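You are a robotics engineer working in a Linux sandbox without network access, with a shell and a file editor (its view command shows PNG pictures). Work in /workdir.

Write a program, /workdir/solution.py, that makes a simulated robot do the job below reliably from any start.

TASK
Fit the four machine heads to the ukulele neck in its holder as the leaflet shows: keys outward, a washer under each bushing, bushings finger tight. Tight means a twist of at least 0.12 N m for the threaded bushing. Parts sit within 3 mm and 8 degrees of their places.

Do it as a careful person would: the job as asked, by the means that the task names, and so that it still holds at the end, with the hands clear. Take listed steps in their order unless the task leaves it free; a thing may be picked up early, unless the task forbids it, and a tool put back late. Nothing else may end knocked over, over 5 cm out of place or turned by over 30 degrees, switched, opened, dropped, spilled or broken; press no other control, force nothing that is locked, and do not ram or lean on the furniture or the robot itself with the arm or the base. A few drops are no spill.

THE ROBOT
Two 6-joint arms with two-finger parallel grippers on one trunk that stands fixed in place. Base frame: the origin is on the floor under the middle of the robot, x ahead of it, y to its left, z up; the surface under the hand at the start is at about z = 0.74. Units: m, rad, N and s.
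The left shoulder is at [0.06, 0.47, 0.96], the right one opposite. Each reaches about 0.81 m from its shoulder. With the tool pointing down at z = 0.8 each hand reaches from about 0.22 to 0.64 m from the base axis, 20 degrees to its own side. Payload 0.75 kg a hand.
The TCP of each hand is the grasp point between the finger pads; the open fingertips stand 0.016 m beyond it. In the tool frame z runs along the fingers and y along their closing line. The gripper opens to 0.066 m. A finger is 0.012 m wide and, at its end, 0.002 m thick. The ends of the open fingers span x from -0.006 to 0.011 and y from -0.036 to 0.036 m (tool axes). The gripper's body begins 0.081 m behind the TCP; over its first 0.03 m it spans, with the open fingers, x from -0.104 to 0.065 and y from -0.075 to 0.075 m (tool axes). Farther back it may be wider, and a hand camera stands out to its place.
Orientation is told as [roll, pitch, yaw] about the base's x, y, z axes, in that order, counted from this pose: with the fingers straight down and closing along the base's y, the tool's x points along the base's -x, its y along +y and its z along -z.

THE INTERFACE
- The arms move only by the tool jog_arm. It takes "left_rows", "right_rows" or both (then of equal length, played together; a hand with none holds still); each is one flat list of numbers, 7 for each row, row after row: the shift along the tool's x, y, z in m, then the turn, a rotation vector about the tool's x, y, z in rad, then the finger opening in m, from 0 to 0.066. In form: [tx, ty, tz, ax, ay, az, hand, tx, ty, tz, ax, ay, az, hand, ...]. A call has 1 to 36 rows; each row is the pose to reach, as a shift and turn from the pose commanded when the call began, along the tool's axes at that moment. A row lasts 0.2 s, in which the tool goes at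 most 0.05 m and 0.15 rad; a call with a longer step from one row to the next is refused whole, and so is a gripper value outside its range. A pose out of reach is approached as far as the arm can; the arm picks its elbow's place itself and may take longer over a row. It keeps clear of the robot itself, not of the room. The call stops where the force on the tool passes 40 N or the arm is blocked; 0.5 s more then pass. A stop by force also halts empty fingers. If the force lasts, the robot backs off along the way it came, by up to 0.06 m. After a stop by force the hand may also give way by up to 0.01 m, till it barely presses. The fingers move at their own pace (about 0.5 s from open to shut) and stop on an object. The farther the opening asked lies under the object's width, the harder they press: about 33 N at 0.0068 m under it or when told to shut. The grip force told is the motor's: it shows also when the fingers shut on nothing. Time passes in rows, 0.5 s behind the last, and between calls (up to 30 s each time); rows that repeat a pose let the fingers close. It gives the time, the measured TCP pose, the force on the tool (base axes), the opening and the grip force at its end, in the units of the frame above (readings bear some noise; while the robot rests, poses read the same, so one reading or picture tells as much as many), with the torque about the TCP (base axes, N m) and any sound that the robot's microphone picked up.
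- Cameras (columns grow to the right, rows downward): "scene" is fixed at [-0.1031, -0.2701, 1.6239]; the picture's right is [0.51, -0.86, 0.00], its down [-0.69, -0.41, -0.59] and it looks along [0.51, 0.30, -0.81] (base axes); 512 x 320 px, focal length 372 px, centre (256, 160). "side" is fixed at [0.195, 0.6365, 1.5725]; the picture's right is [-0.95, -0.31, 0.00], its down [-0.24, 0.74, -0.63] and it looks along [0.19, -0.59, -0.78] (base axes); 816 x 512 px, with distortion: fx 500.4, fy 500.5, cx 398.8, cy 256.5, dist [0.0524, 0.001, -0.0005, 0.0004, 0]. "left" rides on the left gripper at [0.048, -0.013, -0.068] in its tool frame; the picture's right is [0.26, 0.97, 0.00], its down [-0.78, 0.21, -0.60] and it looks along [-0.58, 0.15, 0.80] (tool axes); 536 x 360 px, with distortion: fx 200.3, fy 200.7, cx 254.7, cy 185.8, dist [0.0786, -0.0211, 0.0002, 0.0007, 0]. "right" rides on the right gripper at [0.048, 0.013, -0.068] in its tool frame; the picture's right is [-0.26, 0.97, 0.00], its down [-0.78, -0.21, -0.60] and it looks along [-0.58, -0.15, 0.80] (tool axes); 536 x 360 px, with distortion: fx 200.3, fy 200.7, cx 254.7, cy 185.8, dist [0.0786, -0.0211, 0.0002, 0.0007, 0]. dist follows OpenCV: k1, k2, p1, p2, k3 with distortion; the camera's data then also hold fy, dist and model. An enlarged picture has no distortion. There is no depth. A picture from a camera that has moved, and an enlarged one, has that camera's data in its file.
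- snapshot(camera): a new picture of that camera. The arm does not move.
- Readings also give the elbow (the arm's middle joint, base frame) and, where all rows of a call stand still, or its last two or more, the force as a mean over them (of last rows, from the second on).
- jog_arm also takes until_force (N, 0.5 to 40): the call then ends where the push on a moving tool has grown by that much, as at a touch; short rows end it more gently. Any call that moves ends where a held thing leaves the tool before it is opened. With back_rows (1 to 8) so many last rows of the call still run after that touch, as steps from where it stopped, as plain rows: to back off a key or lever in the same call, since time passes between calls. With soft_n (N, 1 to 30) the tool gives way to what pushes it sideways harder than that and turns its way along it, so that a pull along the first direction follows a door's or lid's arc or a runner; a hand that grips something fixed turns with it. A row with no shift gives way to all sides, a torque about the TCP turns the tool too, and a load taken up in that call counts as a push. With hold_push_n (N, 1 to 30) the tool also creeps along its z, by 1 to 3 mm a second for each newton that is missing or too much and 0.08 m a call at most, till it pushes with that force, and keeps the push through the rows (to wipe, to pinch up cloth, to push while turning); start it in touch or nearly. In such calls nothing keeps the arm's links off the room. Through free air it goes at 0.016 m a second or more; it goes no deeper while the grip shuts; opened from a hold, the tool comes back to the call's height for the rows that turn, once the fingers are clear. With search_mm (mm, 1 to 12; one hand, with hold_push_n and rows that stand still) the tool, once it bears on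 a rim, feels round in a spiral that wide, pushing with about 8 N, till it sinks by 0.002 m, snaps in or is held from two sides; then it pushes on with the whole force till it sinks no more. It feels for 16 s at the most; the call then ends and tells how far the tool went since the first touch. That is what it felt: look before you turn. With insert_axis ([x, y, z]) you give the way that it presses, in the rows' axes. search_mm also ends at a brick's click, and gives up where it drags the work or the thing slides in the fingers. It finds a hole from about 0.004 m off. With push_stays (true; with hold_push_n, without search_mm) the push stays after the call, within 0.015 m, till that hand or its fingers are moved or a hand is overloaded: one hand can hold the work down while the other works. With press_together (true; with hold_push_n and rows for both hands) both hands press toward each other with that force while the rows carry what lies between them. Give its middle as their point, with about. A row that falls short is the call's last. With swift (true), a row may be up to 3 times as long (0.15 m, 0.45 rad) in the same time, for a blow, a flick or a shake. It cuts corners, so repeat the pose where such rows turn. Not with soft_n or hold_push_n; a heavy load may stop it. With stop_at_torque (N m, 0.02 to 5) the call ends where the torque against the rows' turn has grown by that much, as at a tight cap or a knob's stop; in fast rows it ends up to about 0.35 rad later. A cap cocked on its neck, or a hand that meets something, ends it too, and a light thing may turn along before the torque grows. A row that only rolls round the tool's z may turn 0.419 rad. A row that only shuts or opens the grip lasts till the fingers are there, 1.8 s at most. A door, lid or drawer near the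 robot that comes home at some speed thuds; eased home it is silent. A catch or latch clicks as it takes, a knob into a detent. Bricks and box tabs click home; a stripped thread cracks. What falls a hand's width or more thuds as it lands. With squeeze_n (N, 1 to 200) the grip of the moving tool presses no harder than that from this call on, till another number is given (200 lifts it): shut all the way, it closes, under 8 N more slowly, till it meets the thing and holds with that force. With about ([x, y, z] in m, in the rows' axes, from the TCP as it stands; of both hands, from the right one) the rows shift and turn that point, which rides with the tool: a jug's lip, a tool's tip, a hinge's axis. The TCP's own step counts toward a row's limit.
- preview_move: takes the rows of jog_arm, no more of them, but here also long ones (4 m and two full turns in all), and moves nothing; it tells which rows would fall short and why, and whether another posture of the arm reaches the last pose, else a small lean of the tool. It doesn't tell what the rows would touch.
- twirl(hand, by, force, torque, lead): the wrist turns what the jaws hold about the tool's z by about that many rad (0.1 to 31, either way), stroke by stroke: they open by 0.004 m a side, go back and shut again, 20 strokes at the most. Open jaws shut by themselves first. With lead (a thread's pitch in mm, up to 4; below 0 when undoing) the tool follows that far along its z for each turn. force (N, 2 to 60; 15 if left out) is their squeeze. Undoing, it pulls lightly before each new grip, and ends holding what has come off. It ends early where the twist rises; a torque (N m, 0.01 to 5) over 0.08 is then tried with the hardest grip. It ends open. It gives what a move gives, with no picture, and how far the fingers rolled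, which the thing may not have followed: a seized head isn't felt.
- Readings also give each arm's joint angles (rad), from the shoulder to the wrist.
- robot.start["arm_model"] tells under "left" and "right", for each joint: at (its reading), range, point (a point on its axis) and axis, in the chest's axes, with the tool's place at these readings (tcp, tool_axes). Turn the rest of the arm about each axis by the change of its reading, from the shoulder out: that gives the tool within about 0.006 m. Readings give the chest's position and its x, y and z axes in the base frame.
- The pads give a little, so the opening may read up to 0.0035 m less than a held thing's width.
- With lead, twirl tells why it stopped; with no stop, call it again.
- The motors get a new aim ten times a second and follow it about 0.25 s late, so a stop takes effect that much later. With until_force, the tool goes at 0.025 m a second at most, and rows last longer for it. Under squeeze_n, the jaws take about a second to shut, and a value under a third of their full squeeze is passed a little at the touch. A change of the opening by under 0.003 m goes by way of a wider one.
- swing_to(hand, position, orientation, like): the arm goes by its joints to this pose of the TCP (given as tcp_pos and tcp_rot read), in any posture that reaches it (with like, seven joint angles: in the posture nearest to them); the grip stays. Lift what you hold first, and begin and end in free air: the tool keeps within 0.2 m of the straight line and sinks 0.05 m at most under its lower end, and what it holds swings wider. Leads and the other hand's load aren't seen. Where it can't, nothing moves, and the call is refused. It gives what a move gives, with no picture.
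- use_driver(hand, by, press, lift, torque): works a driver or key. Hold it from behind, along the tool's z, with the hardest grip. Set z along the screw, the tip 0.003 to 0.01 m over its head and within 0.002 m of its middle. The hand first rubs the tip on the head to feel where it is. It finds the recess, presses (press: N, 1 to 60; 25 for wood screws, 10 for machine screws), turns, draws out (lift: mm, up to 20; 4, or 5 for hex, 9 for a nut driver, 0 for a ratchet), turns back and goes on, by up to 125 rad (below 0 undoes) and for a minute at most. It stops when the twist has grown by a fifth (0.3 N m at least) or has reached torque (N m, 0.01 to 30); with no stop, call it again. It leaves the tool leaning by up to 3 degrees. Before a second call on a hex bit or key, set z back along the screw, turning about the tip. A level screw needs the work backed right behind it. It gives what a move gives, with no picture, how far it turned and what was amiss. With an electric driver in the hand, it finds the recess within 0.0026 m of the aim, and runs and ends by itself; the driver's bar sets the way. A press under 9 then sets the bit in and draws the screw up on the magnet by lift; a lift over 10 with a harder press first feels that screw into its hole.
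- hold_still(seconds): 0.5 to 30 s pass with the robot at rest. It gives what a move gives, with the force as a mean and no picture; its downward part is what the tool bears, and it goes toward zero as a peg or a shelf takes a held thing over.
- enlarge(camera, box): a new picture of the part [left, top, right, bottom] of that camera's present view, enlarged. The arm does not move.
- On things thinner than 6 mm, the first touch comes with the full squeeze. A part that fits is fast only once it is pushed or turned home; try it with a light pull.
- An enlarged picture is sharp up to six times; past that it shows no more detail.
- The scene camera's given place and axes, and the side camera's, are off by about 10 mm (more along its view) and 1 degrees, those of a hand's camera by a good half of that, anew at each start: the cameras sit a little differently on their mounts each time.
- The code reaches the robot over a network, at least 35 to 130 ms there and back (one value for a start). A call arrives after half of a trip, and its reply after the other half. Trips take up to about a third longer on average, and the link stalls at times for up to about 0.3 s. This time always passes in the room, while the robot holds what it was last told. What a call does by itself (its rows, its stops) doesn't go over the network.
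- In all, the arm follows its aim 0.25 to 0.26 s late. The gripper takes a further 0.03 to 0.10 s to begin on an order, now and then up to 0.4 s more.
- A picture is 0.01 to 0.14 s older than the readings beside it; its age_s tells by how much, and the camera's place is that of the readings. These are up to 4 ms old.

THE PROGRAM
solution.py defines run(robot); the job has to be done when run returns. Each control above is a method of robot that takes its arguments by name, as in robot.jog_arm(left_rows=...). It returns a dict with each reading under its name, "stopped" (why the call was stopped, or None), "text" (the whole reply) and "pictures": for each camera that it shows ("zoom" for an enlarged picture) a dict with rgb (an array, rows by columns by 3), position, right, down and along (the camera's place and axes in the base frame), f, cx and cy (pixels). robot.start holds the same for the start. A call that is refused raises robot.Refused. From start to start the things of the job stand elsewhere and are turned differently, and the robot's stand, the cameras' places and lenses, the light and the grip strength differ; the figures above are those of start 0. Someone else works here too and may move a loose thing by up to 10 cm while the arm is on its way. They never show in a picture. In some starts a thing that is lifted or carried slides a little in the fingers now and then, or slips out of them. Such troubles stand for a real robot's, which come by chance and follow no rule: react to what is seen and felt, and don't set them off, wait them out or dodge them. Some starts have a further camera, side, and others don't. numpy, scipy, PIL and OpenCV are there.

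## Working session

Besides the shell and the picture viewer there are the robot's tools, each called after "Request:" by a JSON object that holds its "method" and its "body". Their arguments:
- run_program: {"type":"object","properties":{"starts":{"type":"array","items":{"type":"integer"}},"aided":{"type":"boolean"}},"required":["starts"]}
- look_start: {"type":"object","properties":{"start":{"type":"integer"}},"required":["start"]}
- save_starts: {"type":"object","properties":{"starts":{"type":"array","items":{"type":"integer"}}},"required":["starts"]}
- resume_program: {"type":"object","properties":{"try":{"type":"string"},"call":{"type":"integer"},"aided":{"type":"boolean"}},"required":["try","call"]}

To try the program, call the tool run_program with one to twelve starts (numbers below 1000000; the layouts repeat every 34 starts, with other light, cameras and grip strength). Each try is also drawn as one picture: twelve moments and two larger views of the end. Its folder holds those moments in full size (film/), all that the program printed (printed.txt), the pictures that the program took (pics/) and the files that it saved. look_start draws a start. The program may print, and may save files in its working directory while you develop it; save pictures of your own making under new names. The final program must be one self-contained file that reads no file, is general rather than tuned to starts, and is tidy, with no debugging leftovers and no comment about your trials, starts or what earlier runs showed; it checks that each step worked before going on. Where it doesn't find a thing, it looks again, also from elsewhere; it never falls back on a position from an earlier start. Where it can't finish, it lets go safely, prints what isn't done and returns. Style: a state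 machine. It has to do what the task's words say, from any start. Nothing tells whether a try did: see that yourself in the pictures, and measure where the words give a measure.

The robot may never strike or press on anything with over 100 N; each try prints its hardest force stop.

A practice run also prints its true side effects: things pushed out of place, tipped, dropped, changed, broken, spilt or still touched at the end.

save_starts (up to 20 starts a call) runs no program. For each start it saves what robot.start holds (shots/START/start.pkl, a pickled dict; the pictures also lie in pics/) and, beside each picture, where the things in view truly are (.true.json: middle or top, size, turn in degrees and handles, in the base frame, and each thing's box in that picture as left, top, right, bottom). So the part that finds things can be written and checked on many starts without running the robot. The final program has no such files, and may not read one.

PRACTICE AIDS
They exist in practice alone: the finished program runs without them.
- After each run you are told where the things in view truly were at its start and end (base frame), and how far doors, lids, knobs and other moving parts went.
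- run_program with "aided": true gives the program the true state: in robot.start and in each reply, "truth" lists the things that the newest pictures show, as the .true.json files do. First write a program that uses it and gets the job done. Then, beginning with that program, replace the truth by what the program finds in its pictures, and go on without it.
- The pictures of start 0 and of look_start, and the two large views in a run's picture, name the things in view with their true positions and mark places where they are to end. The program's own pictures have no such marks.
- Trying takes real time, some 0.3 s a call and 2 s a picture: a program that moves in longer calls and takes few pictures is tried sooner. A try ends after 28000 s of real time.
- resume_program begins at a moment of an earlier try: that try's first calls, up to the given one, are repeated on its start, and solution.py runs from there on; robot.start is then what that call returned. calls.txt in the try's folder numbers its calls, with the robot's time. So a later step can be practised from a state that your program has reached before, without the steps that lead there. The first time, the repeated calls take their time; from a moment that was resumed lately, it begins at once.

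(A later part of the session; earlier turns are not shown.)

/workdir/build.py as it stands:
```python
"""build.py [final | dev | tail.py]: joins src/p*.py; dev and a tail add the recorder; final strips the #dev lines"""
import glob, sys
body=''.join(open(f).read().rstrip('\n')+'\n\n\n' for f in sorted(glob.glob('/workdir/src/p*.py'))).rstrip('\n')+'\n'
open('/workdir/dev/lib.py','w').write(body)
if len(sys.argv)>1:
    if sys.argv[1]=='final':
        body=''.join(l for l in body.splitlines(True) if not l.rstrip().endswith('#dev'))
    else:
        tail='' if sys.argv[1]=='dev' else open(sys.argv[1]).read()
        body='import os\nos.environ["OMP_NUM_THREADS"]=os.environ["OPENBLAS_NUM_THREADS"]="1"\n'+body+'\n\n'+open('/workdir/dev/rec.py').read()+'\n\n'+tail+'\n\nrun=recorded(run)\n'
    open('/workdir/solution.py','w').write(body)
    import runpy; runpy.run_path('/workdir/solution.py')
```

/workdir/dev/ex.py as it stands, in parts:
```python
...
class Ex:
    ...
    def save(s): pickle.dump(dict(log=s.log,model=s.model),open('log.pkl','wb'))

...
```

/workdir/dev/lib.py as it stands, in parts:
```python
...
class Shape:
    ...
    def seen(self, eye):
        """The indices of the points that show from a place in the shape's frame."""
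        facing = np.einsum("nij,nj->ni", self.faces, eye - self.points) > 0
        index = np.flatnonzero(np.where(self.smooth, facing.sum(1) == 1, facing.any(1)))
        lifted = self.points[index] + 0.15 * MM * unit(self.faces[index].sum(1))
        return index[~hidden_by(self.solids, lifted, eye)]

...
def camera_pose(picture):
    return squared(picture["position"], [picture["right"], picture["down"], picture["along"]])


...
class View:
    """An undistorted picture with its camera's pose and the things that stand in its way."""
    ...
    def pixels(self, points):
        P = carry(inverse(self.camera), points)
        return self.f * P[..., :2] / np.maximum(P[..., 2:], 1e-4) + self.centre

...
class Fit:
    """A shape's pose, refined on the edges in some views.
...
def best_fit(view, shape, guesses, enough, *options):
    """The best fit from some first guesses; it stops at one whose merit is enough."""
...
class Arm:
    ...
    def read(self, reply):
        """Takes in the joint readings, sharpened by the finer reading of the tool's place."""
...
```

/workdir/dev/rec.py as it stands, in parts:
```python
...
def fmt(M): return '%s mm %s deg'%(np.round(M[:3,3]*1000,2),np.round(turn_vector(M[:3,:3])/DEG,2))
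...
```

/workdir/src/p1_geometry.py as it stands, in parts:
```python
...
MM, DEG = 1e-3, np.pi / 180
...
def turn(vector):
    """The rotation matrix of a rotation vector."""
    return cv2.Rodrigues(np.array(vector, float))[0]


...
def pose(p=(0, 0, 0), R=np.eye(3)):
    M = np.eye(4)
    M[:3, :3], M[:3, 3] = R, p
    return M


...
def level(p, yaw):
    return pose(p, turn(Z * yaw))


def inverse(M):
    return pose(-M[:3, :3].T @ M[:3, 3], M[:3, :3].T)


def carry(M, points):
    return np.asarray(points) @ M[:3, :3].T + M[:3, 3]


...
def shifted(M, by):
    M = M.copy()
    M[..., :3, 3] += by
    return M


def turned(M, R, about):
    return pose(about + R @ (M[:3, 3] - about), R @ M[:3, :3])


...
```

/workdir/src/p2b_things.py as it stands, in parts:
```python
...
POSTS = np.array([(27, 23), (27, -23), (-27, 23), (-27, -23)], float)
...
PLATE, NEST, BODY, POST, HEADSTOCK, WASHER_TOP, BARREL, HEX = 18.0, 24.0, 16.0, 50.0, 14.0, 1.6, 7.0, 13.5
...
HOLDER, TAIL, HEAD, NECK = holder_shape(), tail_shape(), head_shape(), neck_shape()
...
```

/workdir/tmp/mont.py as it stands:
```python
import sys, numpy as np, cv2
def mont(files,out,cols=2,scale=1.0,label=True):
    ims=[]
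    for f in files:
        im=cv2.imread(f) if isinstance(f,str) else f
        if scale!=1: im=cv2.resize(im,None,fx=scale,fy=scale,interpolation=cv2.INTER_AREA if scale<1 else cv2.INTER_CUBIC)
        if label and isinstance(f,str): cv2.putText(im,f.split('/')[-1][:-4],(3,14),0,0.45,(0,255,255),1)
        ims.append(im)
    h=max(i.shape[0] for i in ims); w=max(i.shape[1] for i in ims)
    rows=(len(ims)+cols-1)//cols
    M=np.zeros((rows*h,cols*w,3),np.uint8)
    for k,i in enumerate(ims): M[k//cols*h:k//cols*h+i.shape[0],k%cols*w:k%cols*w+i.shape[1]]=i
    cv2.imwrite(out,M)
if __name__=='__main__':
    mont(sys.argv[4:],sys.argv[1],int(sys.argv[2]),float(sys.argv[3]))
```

View /workdir/tmp/m1.png

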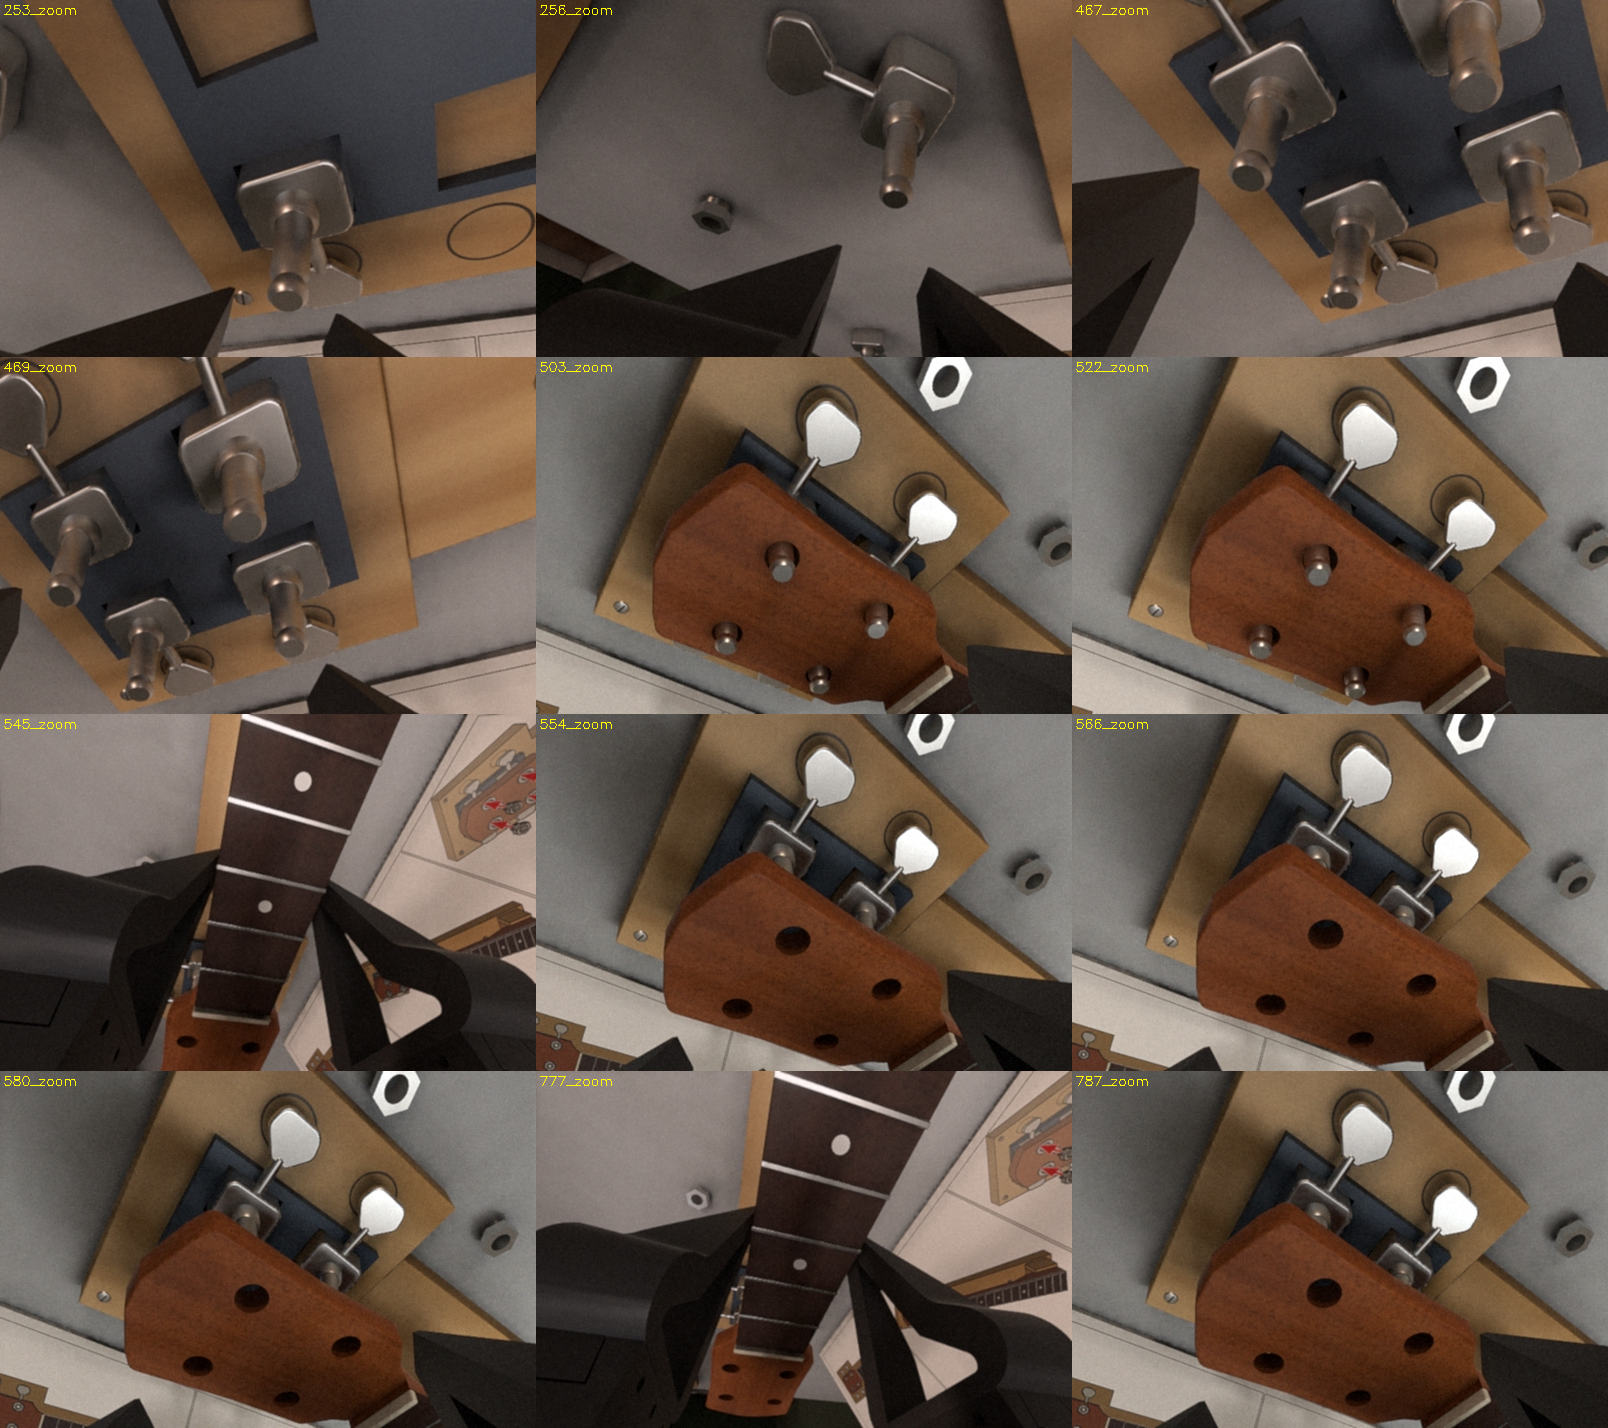

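```bash
cd /workdir && ls runs/039_start213/; cat runs/039_start213/pics/467_zoom.json | cut -c1-600; cat tmp/rp.py; cat src/p3_vision.py | sed -n 1,175p
```

```text
calls.txt
film
film.png
pics
printed.txt
solution.py
{"position": [0.4282, 0.1154, 0.9146], "right": [0.4412, 0.891, -0.1073], "down": [0.6074, -0.2084, 0.7666], "along": [0.6606, -0.4034, -0.6331], "f": 603.8, "cx": 293.3, "cy": 326.4, "age_s": 0.042}
"""exec this after setting RUN; gives replay(end) -> Job"""
import os,sys
os.environ["OMP_NUM_THREADS"]=os.environ["OPENBLAS_NUM_THREADS"]="1"
exec(compile(open('/workdir/dev/lib.py').read(),'/workdir/dev/lib.py','exec')); exec(open('/workdir/dev/rec.py').read())
import glob
def rundir(r): return glob.glob('/workdir/runs/'+r)[0]
os.makedirs('/workdir/tmp/rp',exist_ok=True); os.chdir('/workdir/tmp/rp')
class Past:
    """a run's calibrated Job, and its views by call number"""
    def __init__(s,run):
        global _log
        s.R=Replay(rundir(run)); s.J=Job(s.R); s.calls=[None]+[c for c in s.R.L[1:] if c[2] is not None]
        f=rundir(run)+'/cal.pkl'
        if os.path.exists(f):
            models,s.J.holder,s.J.leaflet=pickle.load(open(f,'rb'))
            for a,m in zip(s.J.arms,models): a.model=Model(a.chain,a.mount,m)
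        else:
            keep=_log; _log=open('/dev/null','w'); old=Calibration.model; last={}
            def model(self,k,values): last['c']=self; return old(self,k,values)
            Calibration.model=model; s.J.calibrate(); Calibration.model=old; _log=keep; c=last['c']
            pickle.dump(([c.values[o] for o in c.own],s.J.holder,s.J.leaflet),open(f,'wb'))
    def go(s,n):
        for a in s.J.arms:
            for k in range(n,0,-1):
                if a.side+'_tcp_rot' in s.calls[k][2]: a.read(s.calls[k][2]); break
        s.R.n=n
    def view(s,n):
        while s.calls[n][0]!='enlarge': n-=1
        s.go(n); _,kw,r=s.calls[n]; a=s.arm=s.J.arms[kw['camera']=='right']
        return View(unpack(r)['pictures']['zoom'],a.tool@a.eye,[(hand_solids(a.gap),a.tool)])
# ---------------------------------------------------------------------------------------------
# Vision
# ---------------------------------------------------------------------------------------------


def camera_pose(picture):
    return squared(picture["position"], [picture["right"], picture["down"], picture["along"]])


def sample(image, pixels):
    pixels = pixels.astype(np.float32)
    return cv2.remap(image, pixels[..., 0], pixels[..., 1], cv2.INTER_LINEAR, borderMode=cv2.BORDER_REPLICATE)


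def slopes(image):
    return [cv2.Sobel(image, -1, *order, scale=1 / 8) for order in ((1, 0), (0, 1))]


class View:
    """An undistorted picture with its camera's pose and the things that stand in its way."""

    def __init__(self, picture, camera, blockers=()):
        self.rgb, self.f, self.camera = picture["rgb"], picture["f"], camera
        self.centre = np.array([picture["cx"], picture["cy"]]) - 0.5
        self.size = np.array(self.rgb.shape[1::-1])
        self.blockers, self.cache = list(blockers), {}

    def image(self, blur):
        return cv2.GaussianBlur(np.log(self.rgb.astype(np.float32) + 12), (0, 0), blur)

    def gradient(self, blur):
        """The slopes of the log colours, scaled to a step's height, and the level of their noise."""
        if blur not in self.cache:
            field = np.dstack(slopes(self.image(blur))) * np.float32(2.5 * np.hypot(blur, 0.7))
            self.cache = {blur: (field, np.quantile(norm(field[::5, ::5]), 0.35))}
        return self.cache[blur]

    def hidden(self, points):
        hidden = np.zeros(len(points), bool)
        for solids, M in self.blockers:
            hidden |= hidden_by(solids, carry(inverse(M), points), carry(inverse(M), self.camera[:3, 3]))
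        return hidden

    def pixels(self, points):
        P = carry(inverse(self.camera), points)
        return self.f * P[..., :2] / np.maximum(P[..., 2:], 1e-4) + self.centre

    def shows(self, points, border=4):
        pixels = self.pixels(points)
        return ((pixels > border) & (pixels < self.size - border)).all(-1) & ~self.hidden(points)

    def grey(self, shape, M):
        """Whether a shape's upper faces look like metal there, and not like wood."""
        points = carry(M, np.vstack([0.85 * solid.upper + 0.15 * solid.upper.mean(0) for solid in shape.solids]))
        colours = np.log(sample(self.rgb, self.pixels(points)[None])[0] + 12.0)
        return np.median(colours[:, 0] - colours[:, 2]) < 0.48

    def edges(self, shape, M, reach):
        """For each seen point of a shape: its Jacobian, the way to the nearest edge, a weight."""
        index = shape.seen(carry(inverse(M), self.camera[:3, 3]))
        index = index[self.shows(carry(M, shape.points[index]))]
        if len(index) < 4:
            return np.zeros((0, 6)), np.zeros(0), np.zeros(0), np.zeros(0)
        points = carry(M, shape.points[index])
        pixels = self.pixels(points)
        along = unit(self.pixels(points + 1e-4 * shape.tangents[index] @ M[:3, :3].T) - pixels)
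        across = along[:, ::-1] * [1, -1]
        scale = carry(inverse(self.camera), points)[:, 2] / self.f
        wide = max(reach / np.median(scale), 1.5)
        field, noise = self.gradient(1.0 if wide < 7 else 1.8)
        steps = np.linspace(-1, 1, 2 * int(min(2 * wide, 16)) + 3) * (wide + 0.5)
        line = pixels[:, None] + across[:, None] * steps[:, None]
        slope = sum(sample(field, line + along[:, None] * k) for k in (-2, 0, 2)).reshape(*line.shape, 3) / 3
        strength = norm(np.einsum("nkdc,nd->nkc", slope, across))
        skew = norm(np.einsum("nkdc,nd->nkc", slope, along))
        floor = 0.012 + 1.2 * noise
        peaks = (strength > np.roll(strength, 1, 1)) & (strength >= np.roll(strength, -1, 1))
        merit = peaks * (skew < 0.45 * strength) * np.clip(strength / floor - 1, 0, None)
        merit = (merit / (merit + 2))[:, 1:-1]
        rows = np.arange(len(index))
        best = (merit * np.exp(-(steps[1:-1] / wide) ** 2)).argmax(1)
        a, b, c = (strength[rows, best + k] for k in range(3))
        offset = steps[best + 1] + (steps[1] - steps[0]) * np.clip((a - c) / np.minimum(a - 2 * b + c, -1e-9) / 2, -1, 1)
        normal = np.c_[across, -(across * (pixels - self.centre)).sum(1) / self.f] @ self.camera[:3, :3].T
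        return (np.c_[normal, np.cross(points - M[:3, 3], normal)], offset * scale,
                np.minimum(3 * merit[rows, best], 1), shape.lengths[index])


class Fit:
    """A shape's pose, refined on the edges in some views.

    spread says how far the first guess may be off, along and about the given axes; reaches say, in
    millimetres, how far the edges are sought in each round. quality is the share of them that match.
    """

    def __init__(self, views, shape, guess, spread, reaches, axes=np.eye(3)):
        both = np.kron(np.eye(2), axes)
        prior = both @ np.diag(1 / np.square(spread)) @ both.T
        M = guess
        for reach in np.array(reaches) * MM:
            J, offset, found, length = map(np.concatenate, zip(*(view.edges(shape, M, reach) for view in views)))
            off = np.r_[M[:3, 3] - guess[:3, 3], turn_vector(M[:3, :3] @ guess[:3, :3].T)]
            step = np.zeros(6)
            for width in (0.8, 0.55, 0.4, 0.3):
                miss = (offset - J @ step) / (width * reach)
                weight = found * length / (1 + miss ** 2) ** 2 / (4 * MM * (0.3 * reach) ** 2)
                self.information = J.T * weight @ J
                step = np.linalg.solve(self.information + prior, J.T @ (weight * offset) - prior @ off)
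            M = pose(M[:3, 3] + step[:3], turn(step[3:]) @ M[:3, :3])
        self.pose, self.length = M, length.sum()
        matched = found * length * (abs(offset - J @ step) < 0.5 * reach)
        self.quality = matched.sum() / (self.length + 1e-9)
        # The merit also counts the quality among the edges of the direction that matches worst.
        shares = (J[:, :3] @ views[0].camera[:3, :2] @ ring(1, corners=16)[:8].T) ** 4
        self.merit = (self.quality + (matched @ shares / (length @ shares + 1e-9)).min()) / 2


def best_fit(view, shape, guesses, enough, *options):
    """The best fit from some first guesses; it stops at one whose merit is enough."""
    fits = []
    for guess in guesses:
        fits.append(Fit([view], shape, guess, *options))
        if fits[-1].merit > enough:
            break
    return max(fits, key=lambda fit: fit.merit)


class Plan:
    """A view's edges, sorted by direction, on a level grid of squares at some height."""

    CELL = 20

    def __init__(self, view, low, high, z, grain, pad=90):
        self.view, self.low, self.z, self.grain, self.pad = view, np.array(low), z, grain, pad
        self.counts = np.ceil((np.array(high) - low) / grain).astype(int)
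        grid = np.dstack(np.meshgrid(*(np.arange(-self.pad, n + self.pad) for n in self.counts)))
        points = np.dstack([grid * grain + low, np.full(grid.shape[:2], z)])
        coarse = points[2::4, 2::4]
        self.open = view.shows(coarse.reshape(-1, 3), 1).reshape(coarse.shape[:2]).astype(np.uint8)
        self.open = cv2.resize(self.open, None, fx=4, fy=4, interpolation=cv2.INTER_NEAREST)
        self.open = cv2.erode(np.pad(self.open, (0, 4))[:grid.shape[0], :grid.shape[1]], np.ones((5, 5)))
        if not self.open.any():
            self.maps, self.busy = np.zeros((8, *self.open.shape), np.int8), self.open
            return
        fine = view.f * grain / np.median(norm(points[self.open > 0] - view.camera[:3, 3]))
        image = cv2.GaussianBlur(sample(view.image(max(0.5, 0.45 * fine)), view.pixels(points)), (0, 0), 0.6)
        gx, gy = slopes(image)
        angle = np.arctan2(2 * (gx * gy).sum(2), (gx * gx - gy * gy).sum(2)) / 2
        strength, step = np.sqrt((gx * gx + gy * gy).sum(2)), np.dstack([np.cos(angle), np.sin(angle)])
        ahead, behind = (sample(strength, grid + self.pad + step * k) for k in (1, -1))
        sharp = strength - np.minimum(*(sample(strength, grid + self.pad + step * k) for k in (2.5, -2.5)))
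        floor = 0.004 + np.quantile(strength[self.open > 0], 0.35)
        edge = (strength >= np.maximum(ahead, behind)) * self.open * np.clip(sharp / floor / 2.5 - 0.3, 0, 1)
        maps = []
        for k in range(8):
            near = np.clip(1.7 - abs(wrap(angle - k * np.pi / 8, np.pi)) / (np.pi / 12), 0, 1)
            maps.append(cv2.GaussianBlur(cv2.dilate((edge * near).astype(np.float32), np.ones((3, 3))), (0, 0), 0.8))
        maps = np.array(maps)
        self.maps = np.round(100 * (maps - 0.7 * maps.mean(0) - 0.3 * np.roll(maps, 4, 0))).astype(np.int8)
        self.busy = cv2.blur(edge.astype(np.float32), (21, 21))

    def cast(self, points):
        """The squares in which the camera sees these points."""
        eye = self.view.camera[:3, 3]
        flat = eye[:2] + (points[..., :2] - eye[:2]) * (eye[2] - self.z) / np.maximum(eye[2] - points[..., 2:], 0.01)
        return (flat - self.low) / self.grain + self.pad

    def trace(self, shape, M, shifts=0):
        """The squares and the directions of a shape's seen edges."""
        index = shape.sketch((self.view.camera[:3, 3] - M[:3, 3]) @ M[:3, :3])
        points = carry(M, shape.points[index]) + shifts
        squares = self.cast(points)
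        along = self.cast(points + 1e-4 * shape.tangents[index] @ M[:3, :3].T) - squares
        bins = np.round(np.arctan2(along[..., 1], along[..., 0]) * 8 / np.pi + 4).astype(int) % 8
        return np.round(squares).astype(int), bins
```

```bash
cd /workdir/runs/039_start213/pics && python3 /workdir/tmp/mont.py /workdir/tmp/m1.png 4 0.75 400_zoom.png 413_zoom.png 418_zoom.png 424_zoom.png 428_zoom.png 438_zoom.png 442_zoom.png 463_zoom.png 495_zoom.png 500_zoom.png 513_zoom.png 520_zoom.png 526_zoom.png 530_zoom.png 533_zoom.png 543_zoom.png
```

```text
(no output)
```

View /workdir/tmp/m1.png

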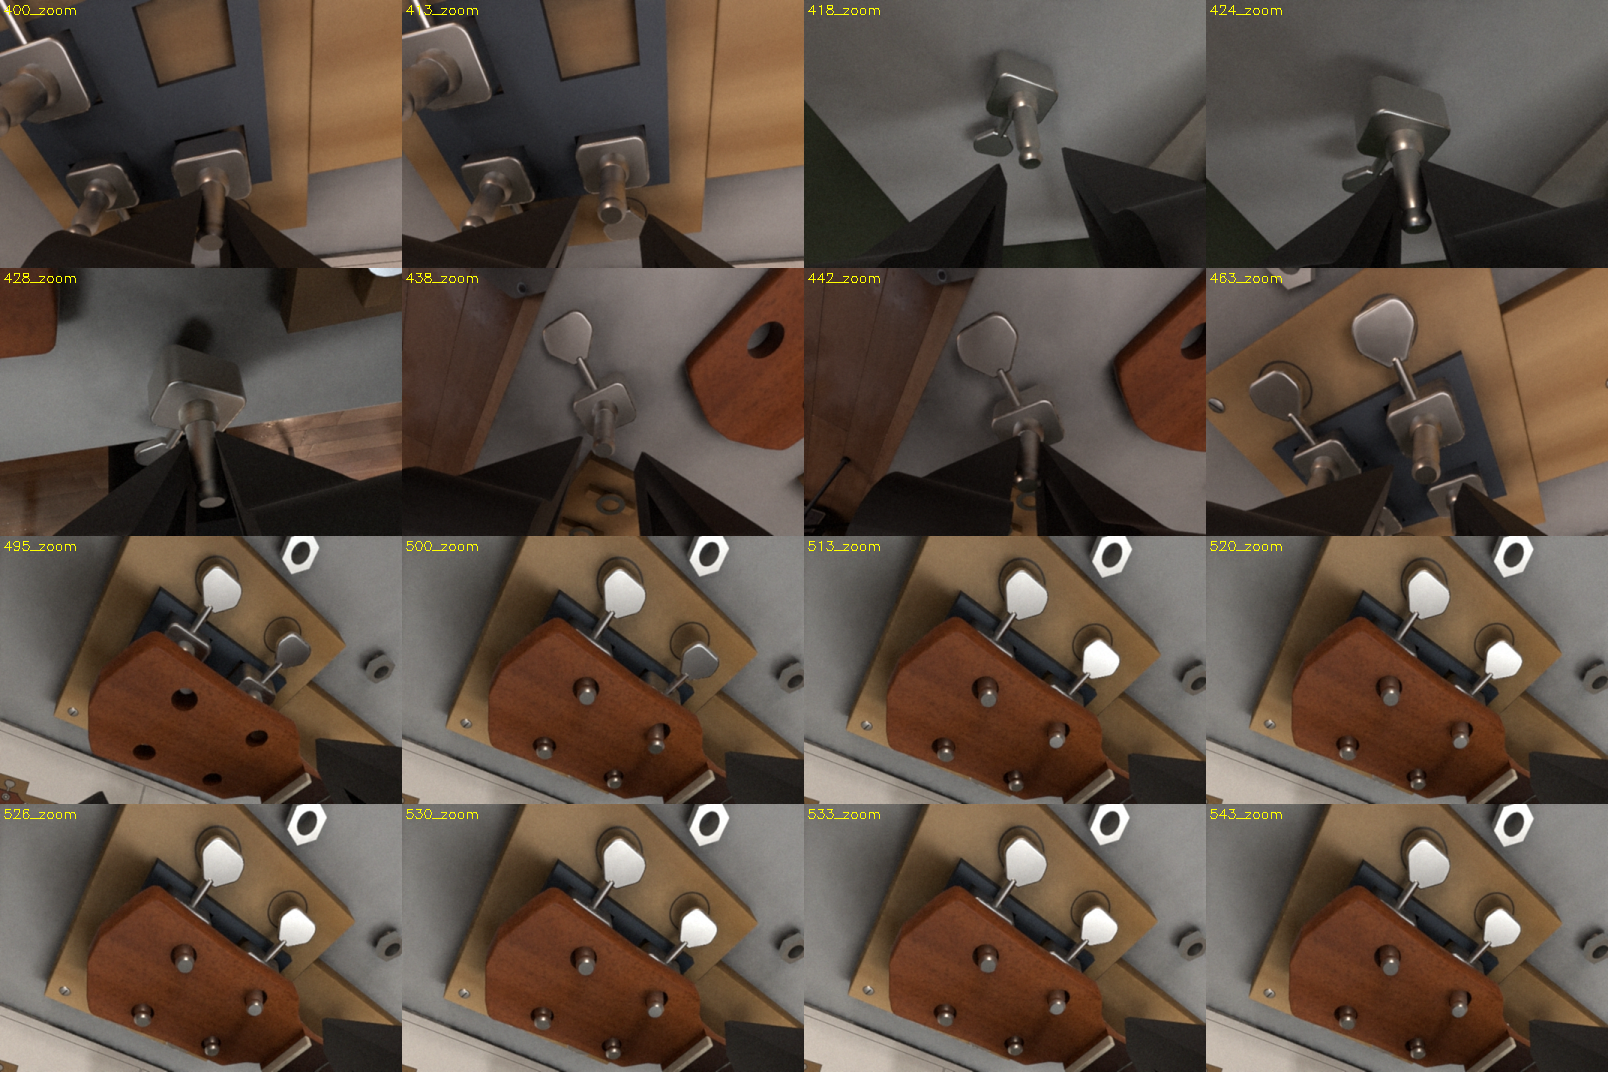

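```bash
cd /workdir && python3 build.py >/dev/null; cat > tmp/t3.py <<'E'
exec(open('/workdir/tmp/rp.py').read())
import json
from PIL import Image
def load(n,run='039_start213'):
    p=json.load(open(f'/workdir/runs/{run}/pics/{n:03d}_zoom.json')); p['rgb']=np.array(Image.open(f'/workdir/runs/{run}/pics/{n:03d}_zoom.png').convert('RGB'))
    return View(p,camera_pose(p))
def holder_in(v,H0):
    best=None
    rng=np.random.default_rng(0)
    for k in range(250):
        g=shifted(turned(H0,turn(rng.normal(size=3)*2*DEG),H0[:3,3]),rng.normal(size=3)*7*MM)
        f=Fit([v],HOLDER,g,[8*MM]*3+[3*DEG]*3,[8,6,4,3,2,1.5,1,0.7,0.7])
        if best is None or f.merit*f.length**.3>best.merit*best.length**.3: best=f
    return best
H0=level((0.505,0.072,0.74),-90*DEG)
ims=[]
for n in map(int,sys.argv[1:]):
    v=load(n)
    v.blockers=[(HEAD.solids,H0@level((*POSTS[p]*MM,PLATE*MM),np.sign(POSTS[p][1])*np.pi/2)) for p in range(4)][:0]
    f=holder_in(v,H0); H=f.pose
    print(n,'holder merit %.2f'%f.merit,fmt(inverse(H0)@H))
    fits=[]
    for p in range(4):
        seat=H@level((*POSTS[p]*MM,PLATE*MM),np.sign(POSTS[p][1])*np.pi/2)
        v.blockers=[(HOLDER.solids[:1],H)]
        gs=[seat@pose(Z*z*MM,turn(Y*a*DEG)@turn(X*b*DEG)) for z,a,b in [(0,0,0),(3,0,0),(1,-5,0),(1,5,0),(3,-14,0),(3,14,0),(3,0,11),(3,0,-11),(1,0,5),(1,0,-5),(6,0,0)]]
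        h=best_fit(v,HEAD,gs,2,[1*MM]*2+[3*MM,4*DEG,4*DEG,5*DEG],[3,2.5,2,1.5,1,0.7,0.5])
        h0=best_fit(v,HEAD,[gs[0],gs[1],gs[-1]],0.58,[1*MM]*2+[3*MM,2*DEG,2*DEG,10*DEG],[3,2.5,2,1.5,1,0.7,0.5])
        print('  post',p,'merit %.2f len %.2f'%(h.merit,h.length),fmt(inverse(seat)@h.pose),'| as now %.2f'%h0.merit,fmt(inverse(seat)@h0.pose))
        fits.append((HEAD,h.pose))
    v.blockers=[]
    im=cv2.resize(v.rgb,None,fx=1.5,fy=1.5)
    for sh,M in [(HOLDER,H)]+fits:
        idx=sh.seen(carry(inverse(M),v.camera[:3,3]))
        for x,y in v.pixels(carry(M,sh.points[idx])): cv2.circle(im,(int((x+.5)*1.5),int((y+.5)*1.5)),1,(0,255,0),-1)
    ims.append(im)
while len(ims)%2: ims.append(ims[0]*0)
Image.fromarray(np.vstack([np.hstack(ims[i:i+2]) for i in range(0,len(ims),2)])).save('/workdir/tmp/m1.png')
E
grep -h -i -A6 holder shots/9/pics/*scene*.true.json | head -20; python3 -c "
import json,glob
for t in json.load(open(glob.glob('/workdir/shots/9/pics/*scene*.true.json')[0])): print(str(t)[:200])" 2>&1 | head
```

```text
time_s
things
```

```bash
cd /workdir && python3 -c "
import json,glob
for t in json.load(open(glob.glob('/workdir/shots/9/pics/*scene*.true.json')[0]))['things']: print(str(t)[:160])" 2>&1 | head -20
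```

```text
{'name': 'machine head', 'centre': [0.266, 0.068, 0.765], 'size': [0.03, 0.058, 0.05], 'yaw': 180.0, 'tilt': 0, 'foot_top_z': [0.74, 0.79], 'box': [207, 204, 22
{'name': 'machine head', 'centre': [0.462, -0.051, 0.765], 'size': [0.03, 0.058, 0.05], 'yaw': 126.0, 'tilt': 0, 'foot_top_z': [0.74, 0.79], 'box': [296, 190, 3
{'name': 'machine head', 'centre': [0.681, -0.184, 0.765], 'size': [0.03, 0.058, 0.05], 'yaw': -112.0, 'tilt': 0, 'foot_top_z': [0.74, 0.79], 'box': [381, 183, 
{'name': 'machine head', 'centre': [0.581, -0.196, 0.765], 'size': [0.03, 0.058, 0.05], 'yaw': 48.0, 'tilt': 0, 'foot_top_z': [0.74, 0.79]}
{'name': 'bass ukulele neck', 'centre': [0.34, 0.213, 0.754], 'size': [0.446, 0.082, 0.028], 'yaw': -90.0, 'tilt': 0, 'foot_top_z': [0.74, 0.768], 'box': [156, 
{'name': 'washer', 'centre': [0.324, -0.092, 0.759], 'size': [0.021, 0.021, 0.002], 'yaw': -87.0, 'tilt': 0, 'foot_top_z': [0.758, 0.76], 'box': [270, 241, 279,
{'name': 'washer', 'centre': [0.326, -0.137, 0.759], 'size': [0.021, 0.021, 0.002], 'yaw': -87.0, 'tilt': 0, 'foot_top_z': [0.758, 0.76], 'box': [283, 253, 292,
{'name': 'washer', 'centre': [0.329, -0.181, 0.759], 'size': [0.021, 0.021, 0.002], 'yaw': -87.0, 'tilt': 0, 'foot_top_z': [0.758, 0.76], 'box': [297, 265, 305,
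{'name': 'washer', 'centre': [0.331, -0.226, 0.759], 'size': [0.021, 0.021, 0.002], 'yaw': -87.0, 'tilt': 0, 'foot_top_z': [0.758, 0.76], 'box': [311, 278, 320,
{'name': 'threaded bushing', 'centre': [0.483, -0.159, 0.747], 'size': [0.017, 0.02, 0.014], 'yaw': 179.0, 'tilt': 0, 'foot_top_z': [0.74, 0.753], 'box': [333, 
{'name': 'threaded bushing', 'centre': [0.423, 0.184, 0.747], 'size': [0.017, 0.02, 0.014], 'yaw': -112.0, 'tilt': 0, 'foot_top_z': [0.74, 0.753], 'box': [232, 
{'name': 'threaded bushing', 'centre': [0.275, -0.147, 0.747], 'size': [0.017, 0.02, 0.014], 'yaw': 81.0, 'tilt': 0, 'foot_top_z': [0.74, 0.753], 'box': [271, 2
{'name': 'threaded bushing', 'centre': [0.41, 0.074, 0.747], 'size': [0.017, 0.02, 0.014], 'yaw': -70.0, 'tilt': 0, 'foot_top_z': [0.74, 0.753], 'box': [253, 18
{'name': 'washer board', 'centre': [0.352, -0.158, 0.749], 'size': [0.18, 0.11, 0.018], 'yaw': -87.0, 'tilt': 0, 'foot_top_z': [0.74, 0.758], 'box': [260, 221, 
{'name': 'leaflet', 'centre': [0.726, 0.143, 0.873], 'size': [0.42, 0.193, 0.265], 'yaw': -92.0, 'tilt': 0, 'foot_top_z': [0.74, 1.005], 'box': [252, 9, 405, 16
```

```bash
cd /workdir && time python3 tmp/t3.py 463 469 470 495 554 787
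```

```text
463 holder merit 0.43 [ 3.54  4.34 -6.99] mm [-1.91 -1.32  1.28] deg
  post 0 merit 0.27 len 0.11 [-0.43 -0.67  2.62] mm [-8.05 -0.24  1.7 ] deg | as now 0.21 [ 0.37  0.61 -0.2 ] mm [-1.08 -0.46  1.41] deg
  post 1 merit 0.36 len 0.37 [ 0.41 -0.5   4.79] mm [ 7.91  2.63 -2.41] deg | as now 0.33 [ 0.53 -0.33 -1.23] mm [ 0.05 -0.42  0.49] deg
  post 2 merit 0.33 len 0.25 [-0.41  0.12  0.97] mm [-1.77 -3.73  0.28] deg | as now 0.28 [-0.22  0.42  0.76] mm [0.22 0.87 0.44] deg
  post 3 merit 0.50 len 0.37 [-0.54  0.26 -0.57] mm [-0.03  0.85 -1.13] deg | as now 0.44 [ 0.4  -0.2   2.27] mm [ 2.79  1.   -0.48] deg
469 holder merit 0.48 [ 5.22  4.25 -7.15] mm [-1.39 -1.88  1.18] deg
  post 0 merit 0.37 len 0.36 [-1.31  0.89  0.35] mm [-0.11 -0.15  1.41] deg | as now 0.37 [-1.32  0.89  0.36] mm [-0.11 -0.15  1.41] deg
  post 1 merit 0.40 len 0.32 [-0.3  -0.13 -1.15] mm [-0.88  0.19  0.35] deg | as now 0.41 [0.18 0.28 4.08] mm [ 2.71  2.15 -0.11] deg
  post 2 merit 0.56 len 0.29 [-1.71  0.76  1.3 ] mm [0.61 0.3  1.14] deg | as now 0.55 [-1.74  0.76  1.34] mm [0.58 0.3  1.1 ] deg
  post 3 merit 0.42 len 0.26 [ 1.02 -0.8   4.07] mm [ 1.03 -1.27 -0.38] deg | as now 0.43 [ 1.25 -0.96  4.15] mm [ 0.55 -0.89 -0.26] deg
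470 holder merit 0.49 [ 5.01  3.99 -6.67] mm [-1.64 -1.58  1.2 ] deg
  post 0 merit 0.49 len 0.13 [-0.66  0.   -0.03] mm [-2.5   3.05 -0.1 ] deg | as now 0.46 [-0.44  0.13  0.06] mm [-2.12  2.35  0.03] deg
  post 1 merit 0.46 len 0.36 [ 0.58 -0.94  0.68] mm [-0.06  0.6   0.95] deg | as now 0.41 [-0.47 -0.26 -1.1 ] mm [-0.5   0.77  1.7 ] deg
  post 2 merit 0.47 len 0.24 [-0.57  0.75  1.29] mm [0.98 1.16 1.83] deg | as now 0.49 [-1.21  0.61  0.3 ] mm [ 0.2  -0.02  0.67] deg
  post 3 merit 0.49 len 0.31 [ 0.22 -0.52  3.04] mm [ 1.9  -1.17 -0.8 ] deg | as now 0.42 [ 0.84 -0.87  1.48] mm [ 0.77 -1.5  -0.15] deg
495 holder merit 0.26 [ 10.66   7.41 -12.94] mm [ 0.64 -4.92  2.25] deg
  post 0 merit 0.11 len 0.34 [-0.58  1.61  2.09] mm [ 5.71 -0.29  1.83] deg | as now 0.09 [-0.51  0.13  1.09] mm [-2.43 -2.05  2.45] deg
  post 1 merit 0.29 len 0.37 [ 0.56 -0.03 -0.96] mm [-0.06 -0.76  0.2 ] deg | as now 0.29 [ 0.56 -0.02 -0.89] mm [-0.08 -0.72  0.2 ] deg
  post 2 merit 0.10 len 0.37 [-0.81  0.76  3.77] mm [-15.74   1.62  -7.2 ] deg | as now 0.07 [-0.36  0.06  5.63] mm [-0.2   1.12  1.03] deg
  post 3 merit 0.21 len 0.38 [ 0.79 -1.4   1.99] mm [ 1.27 -3.56 -2.07] deg | as now 0.21 [ 0.77 -1.03  2.84] mm [ 1.19 -2.88 -2.23] deg
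554 holder merit 0.28 [ 10.43   6.8  -12.15] mm [ 0.49 -4.54  2.38] deg
  post 0 merit 0.08 len 0.38 [-0.17  0.71  1.62] mm [-10.62   0.12   4.01] deg | as now 0.08 [ 0.14 -0.2   0.5 ] mm [-0.13  0.27  2.09] deg
  post 1 merit 0.37 len 0.37 [-0.72 -0.47 -1.76] mm [-0.22  1.02 -0.33] deg | as now 0.37 [-0.71 -0.47 -1.83] mm [-0.15  0.96 -0.33] deg
  post 2 merit 0.15 len 0.36 [-0.5   0.49  1.08] mm [ 7.78 -1.22 -1.25] deg | as now 0.10 [0.08 0.24 3.42] mm [-0.55  1.17 -2.78] deg
  post 3 merit 0.30 len 0.38 [ 0.34 -1.27  4.87] mm [-12.4    1.75  -0.25] deg | as now 0.24 [-0.16  0.27  1.15] mm [-2.98 -0.52 -3.28] deg
787 holder merit 0.21 [ 9.97 -0.68 -4.56] mm [-6.39 -0.66  3.19] deg
  post 0 merit 0.08 len 0.32 [ 0.43 -0.74  2.11] mm [-1.82 16.28  0.91] deg | as now 0.05 [-0.1  -0.29  1.92] mm [-0.73  0.12  1.38] deg
  post 1 merit 0.28 len 0.36 [-1.75  1.39 -4.21] mm [ 3.33  2.67 -1.09] deg | as now 0.18 [-0.16  0.42  0.35] mm [-0.28  0.76 -0.85] deg
  post 2 merit 0.10 len 0.37 [-0.34  0.8   2.44] mm [ 1.01 -7.39 -1.41] deg | as now 0.09 [-0.95  1.21  3.34] mm [ 0.26 -2.49 -1.84] deg
  post 3 merit 0.14 len 0.39 [ 0.4  -0.85  3.63] mm [10.19  0.02 -7.62] deg | as now 0.10 [ 0.53 -0.04  4.17] mm [-2.06  0.62  9.11] deg
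real	1m31.055s
user	1m30.886s
sys	0m0.084s
```

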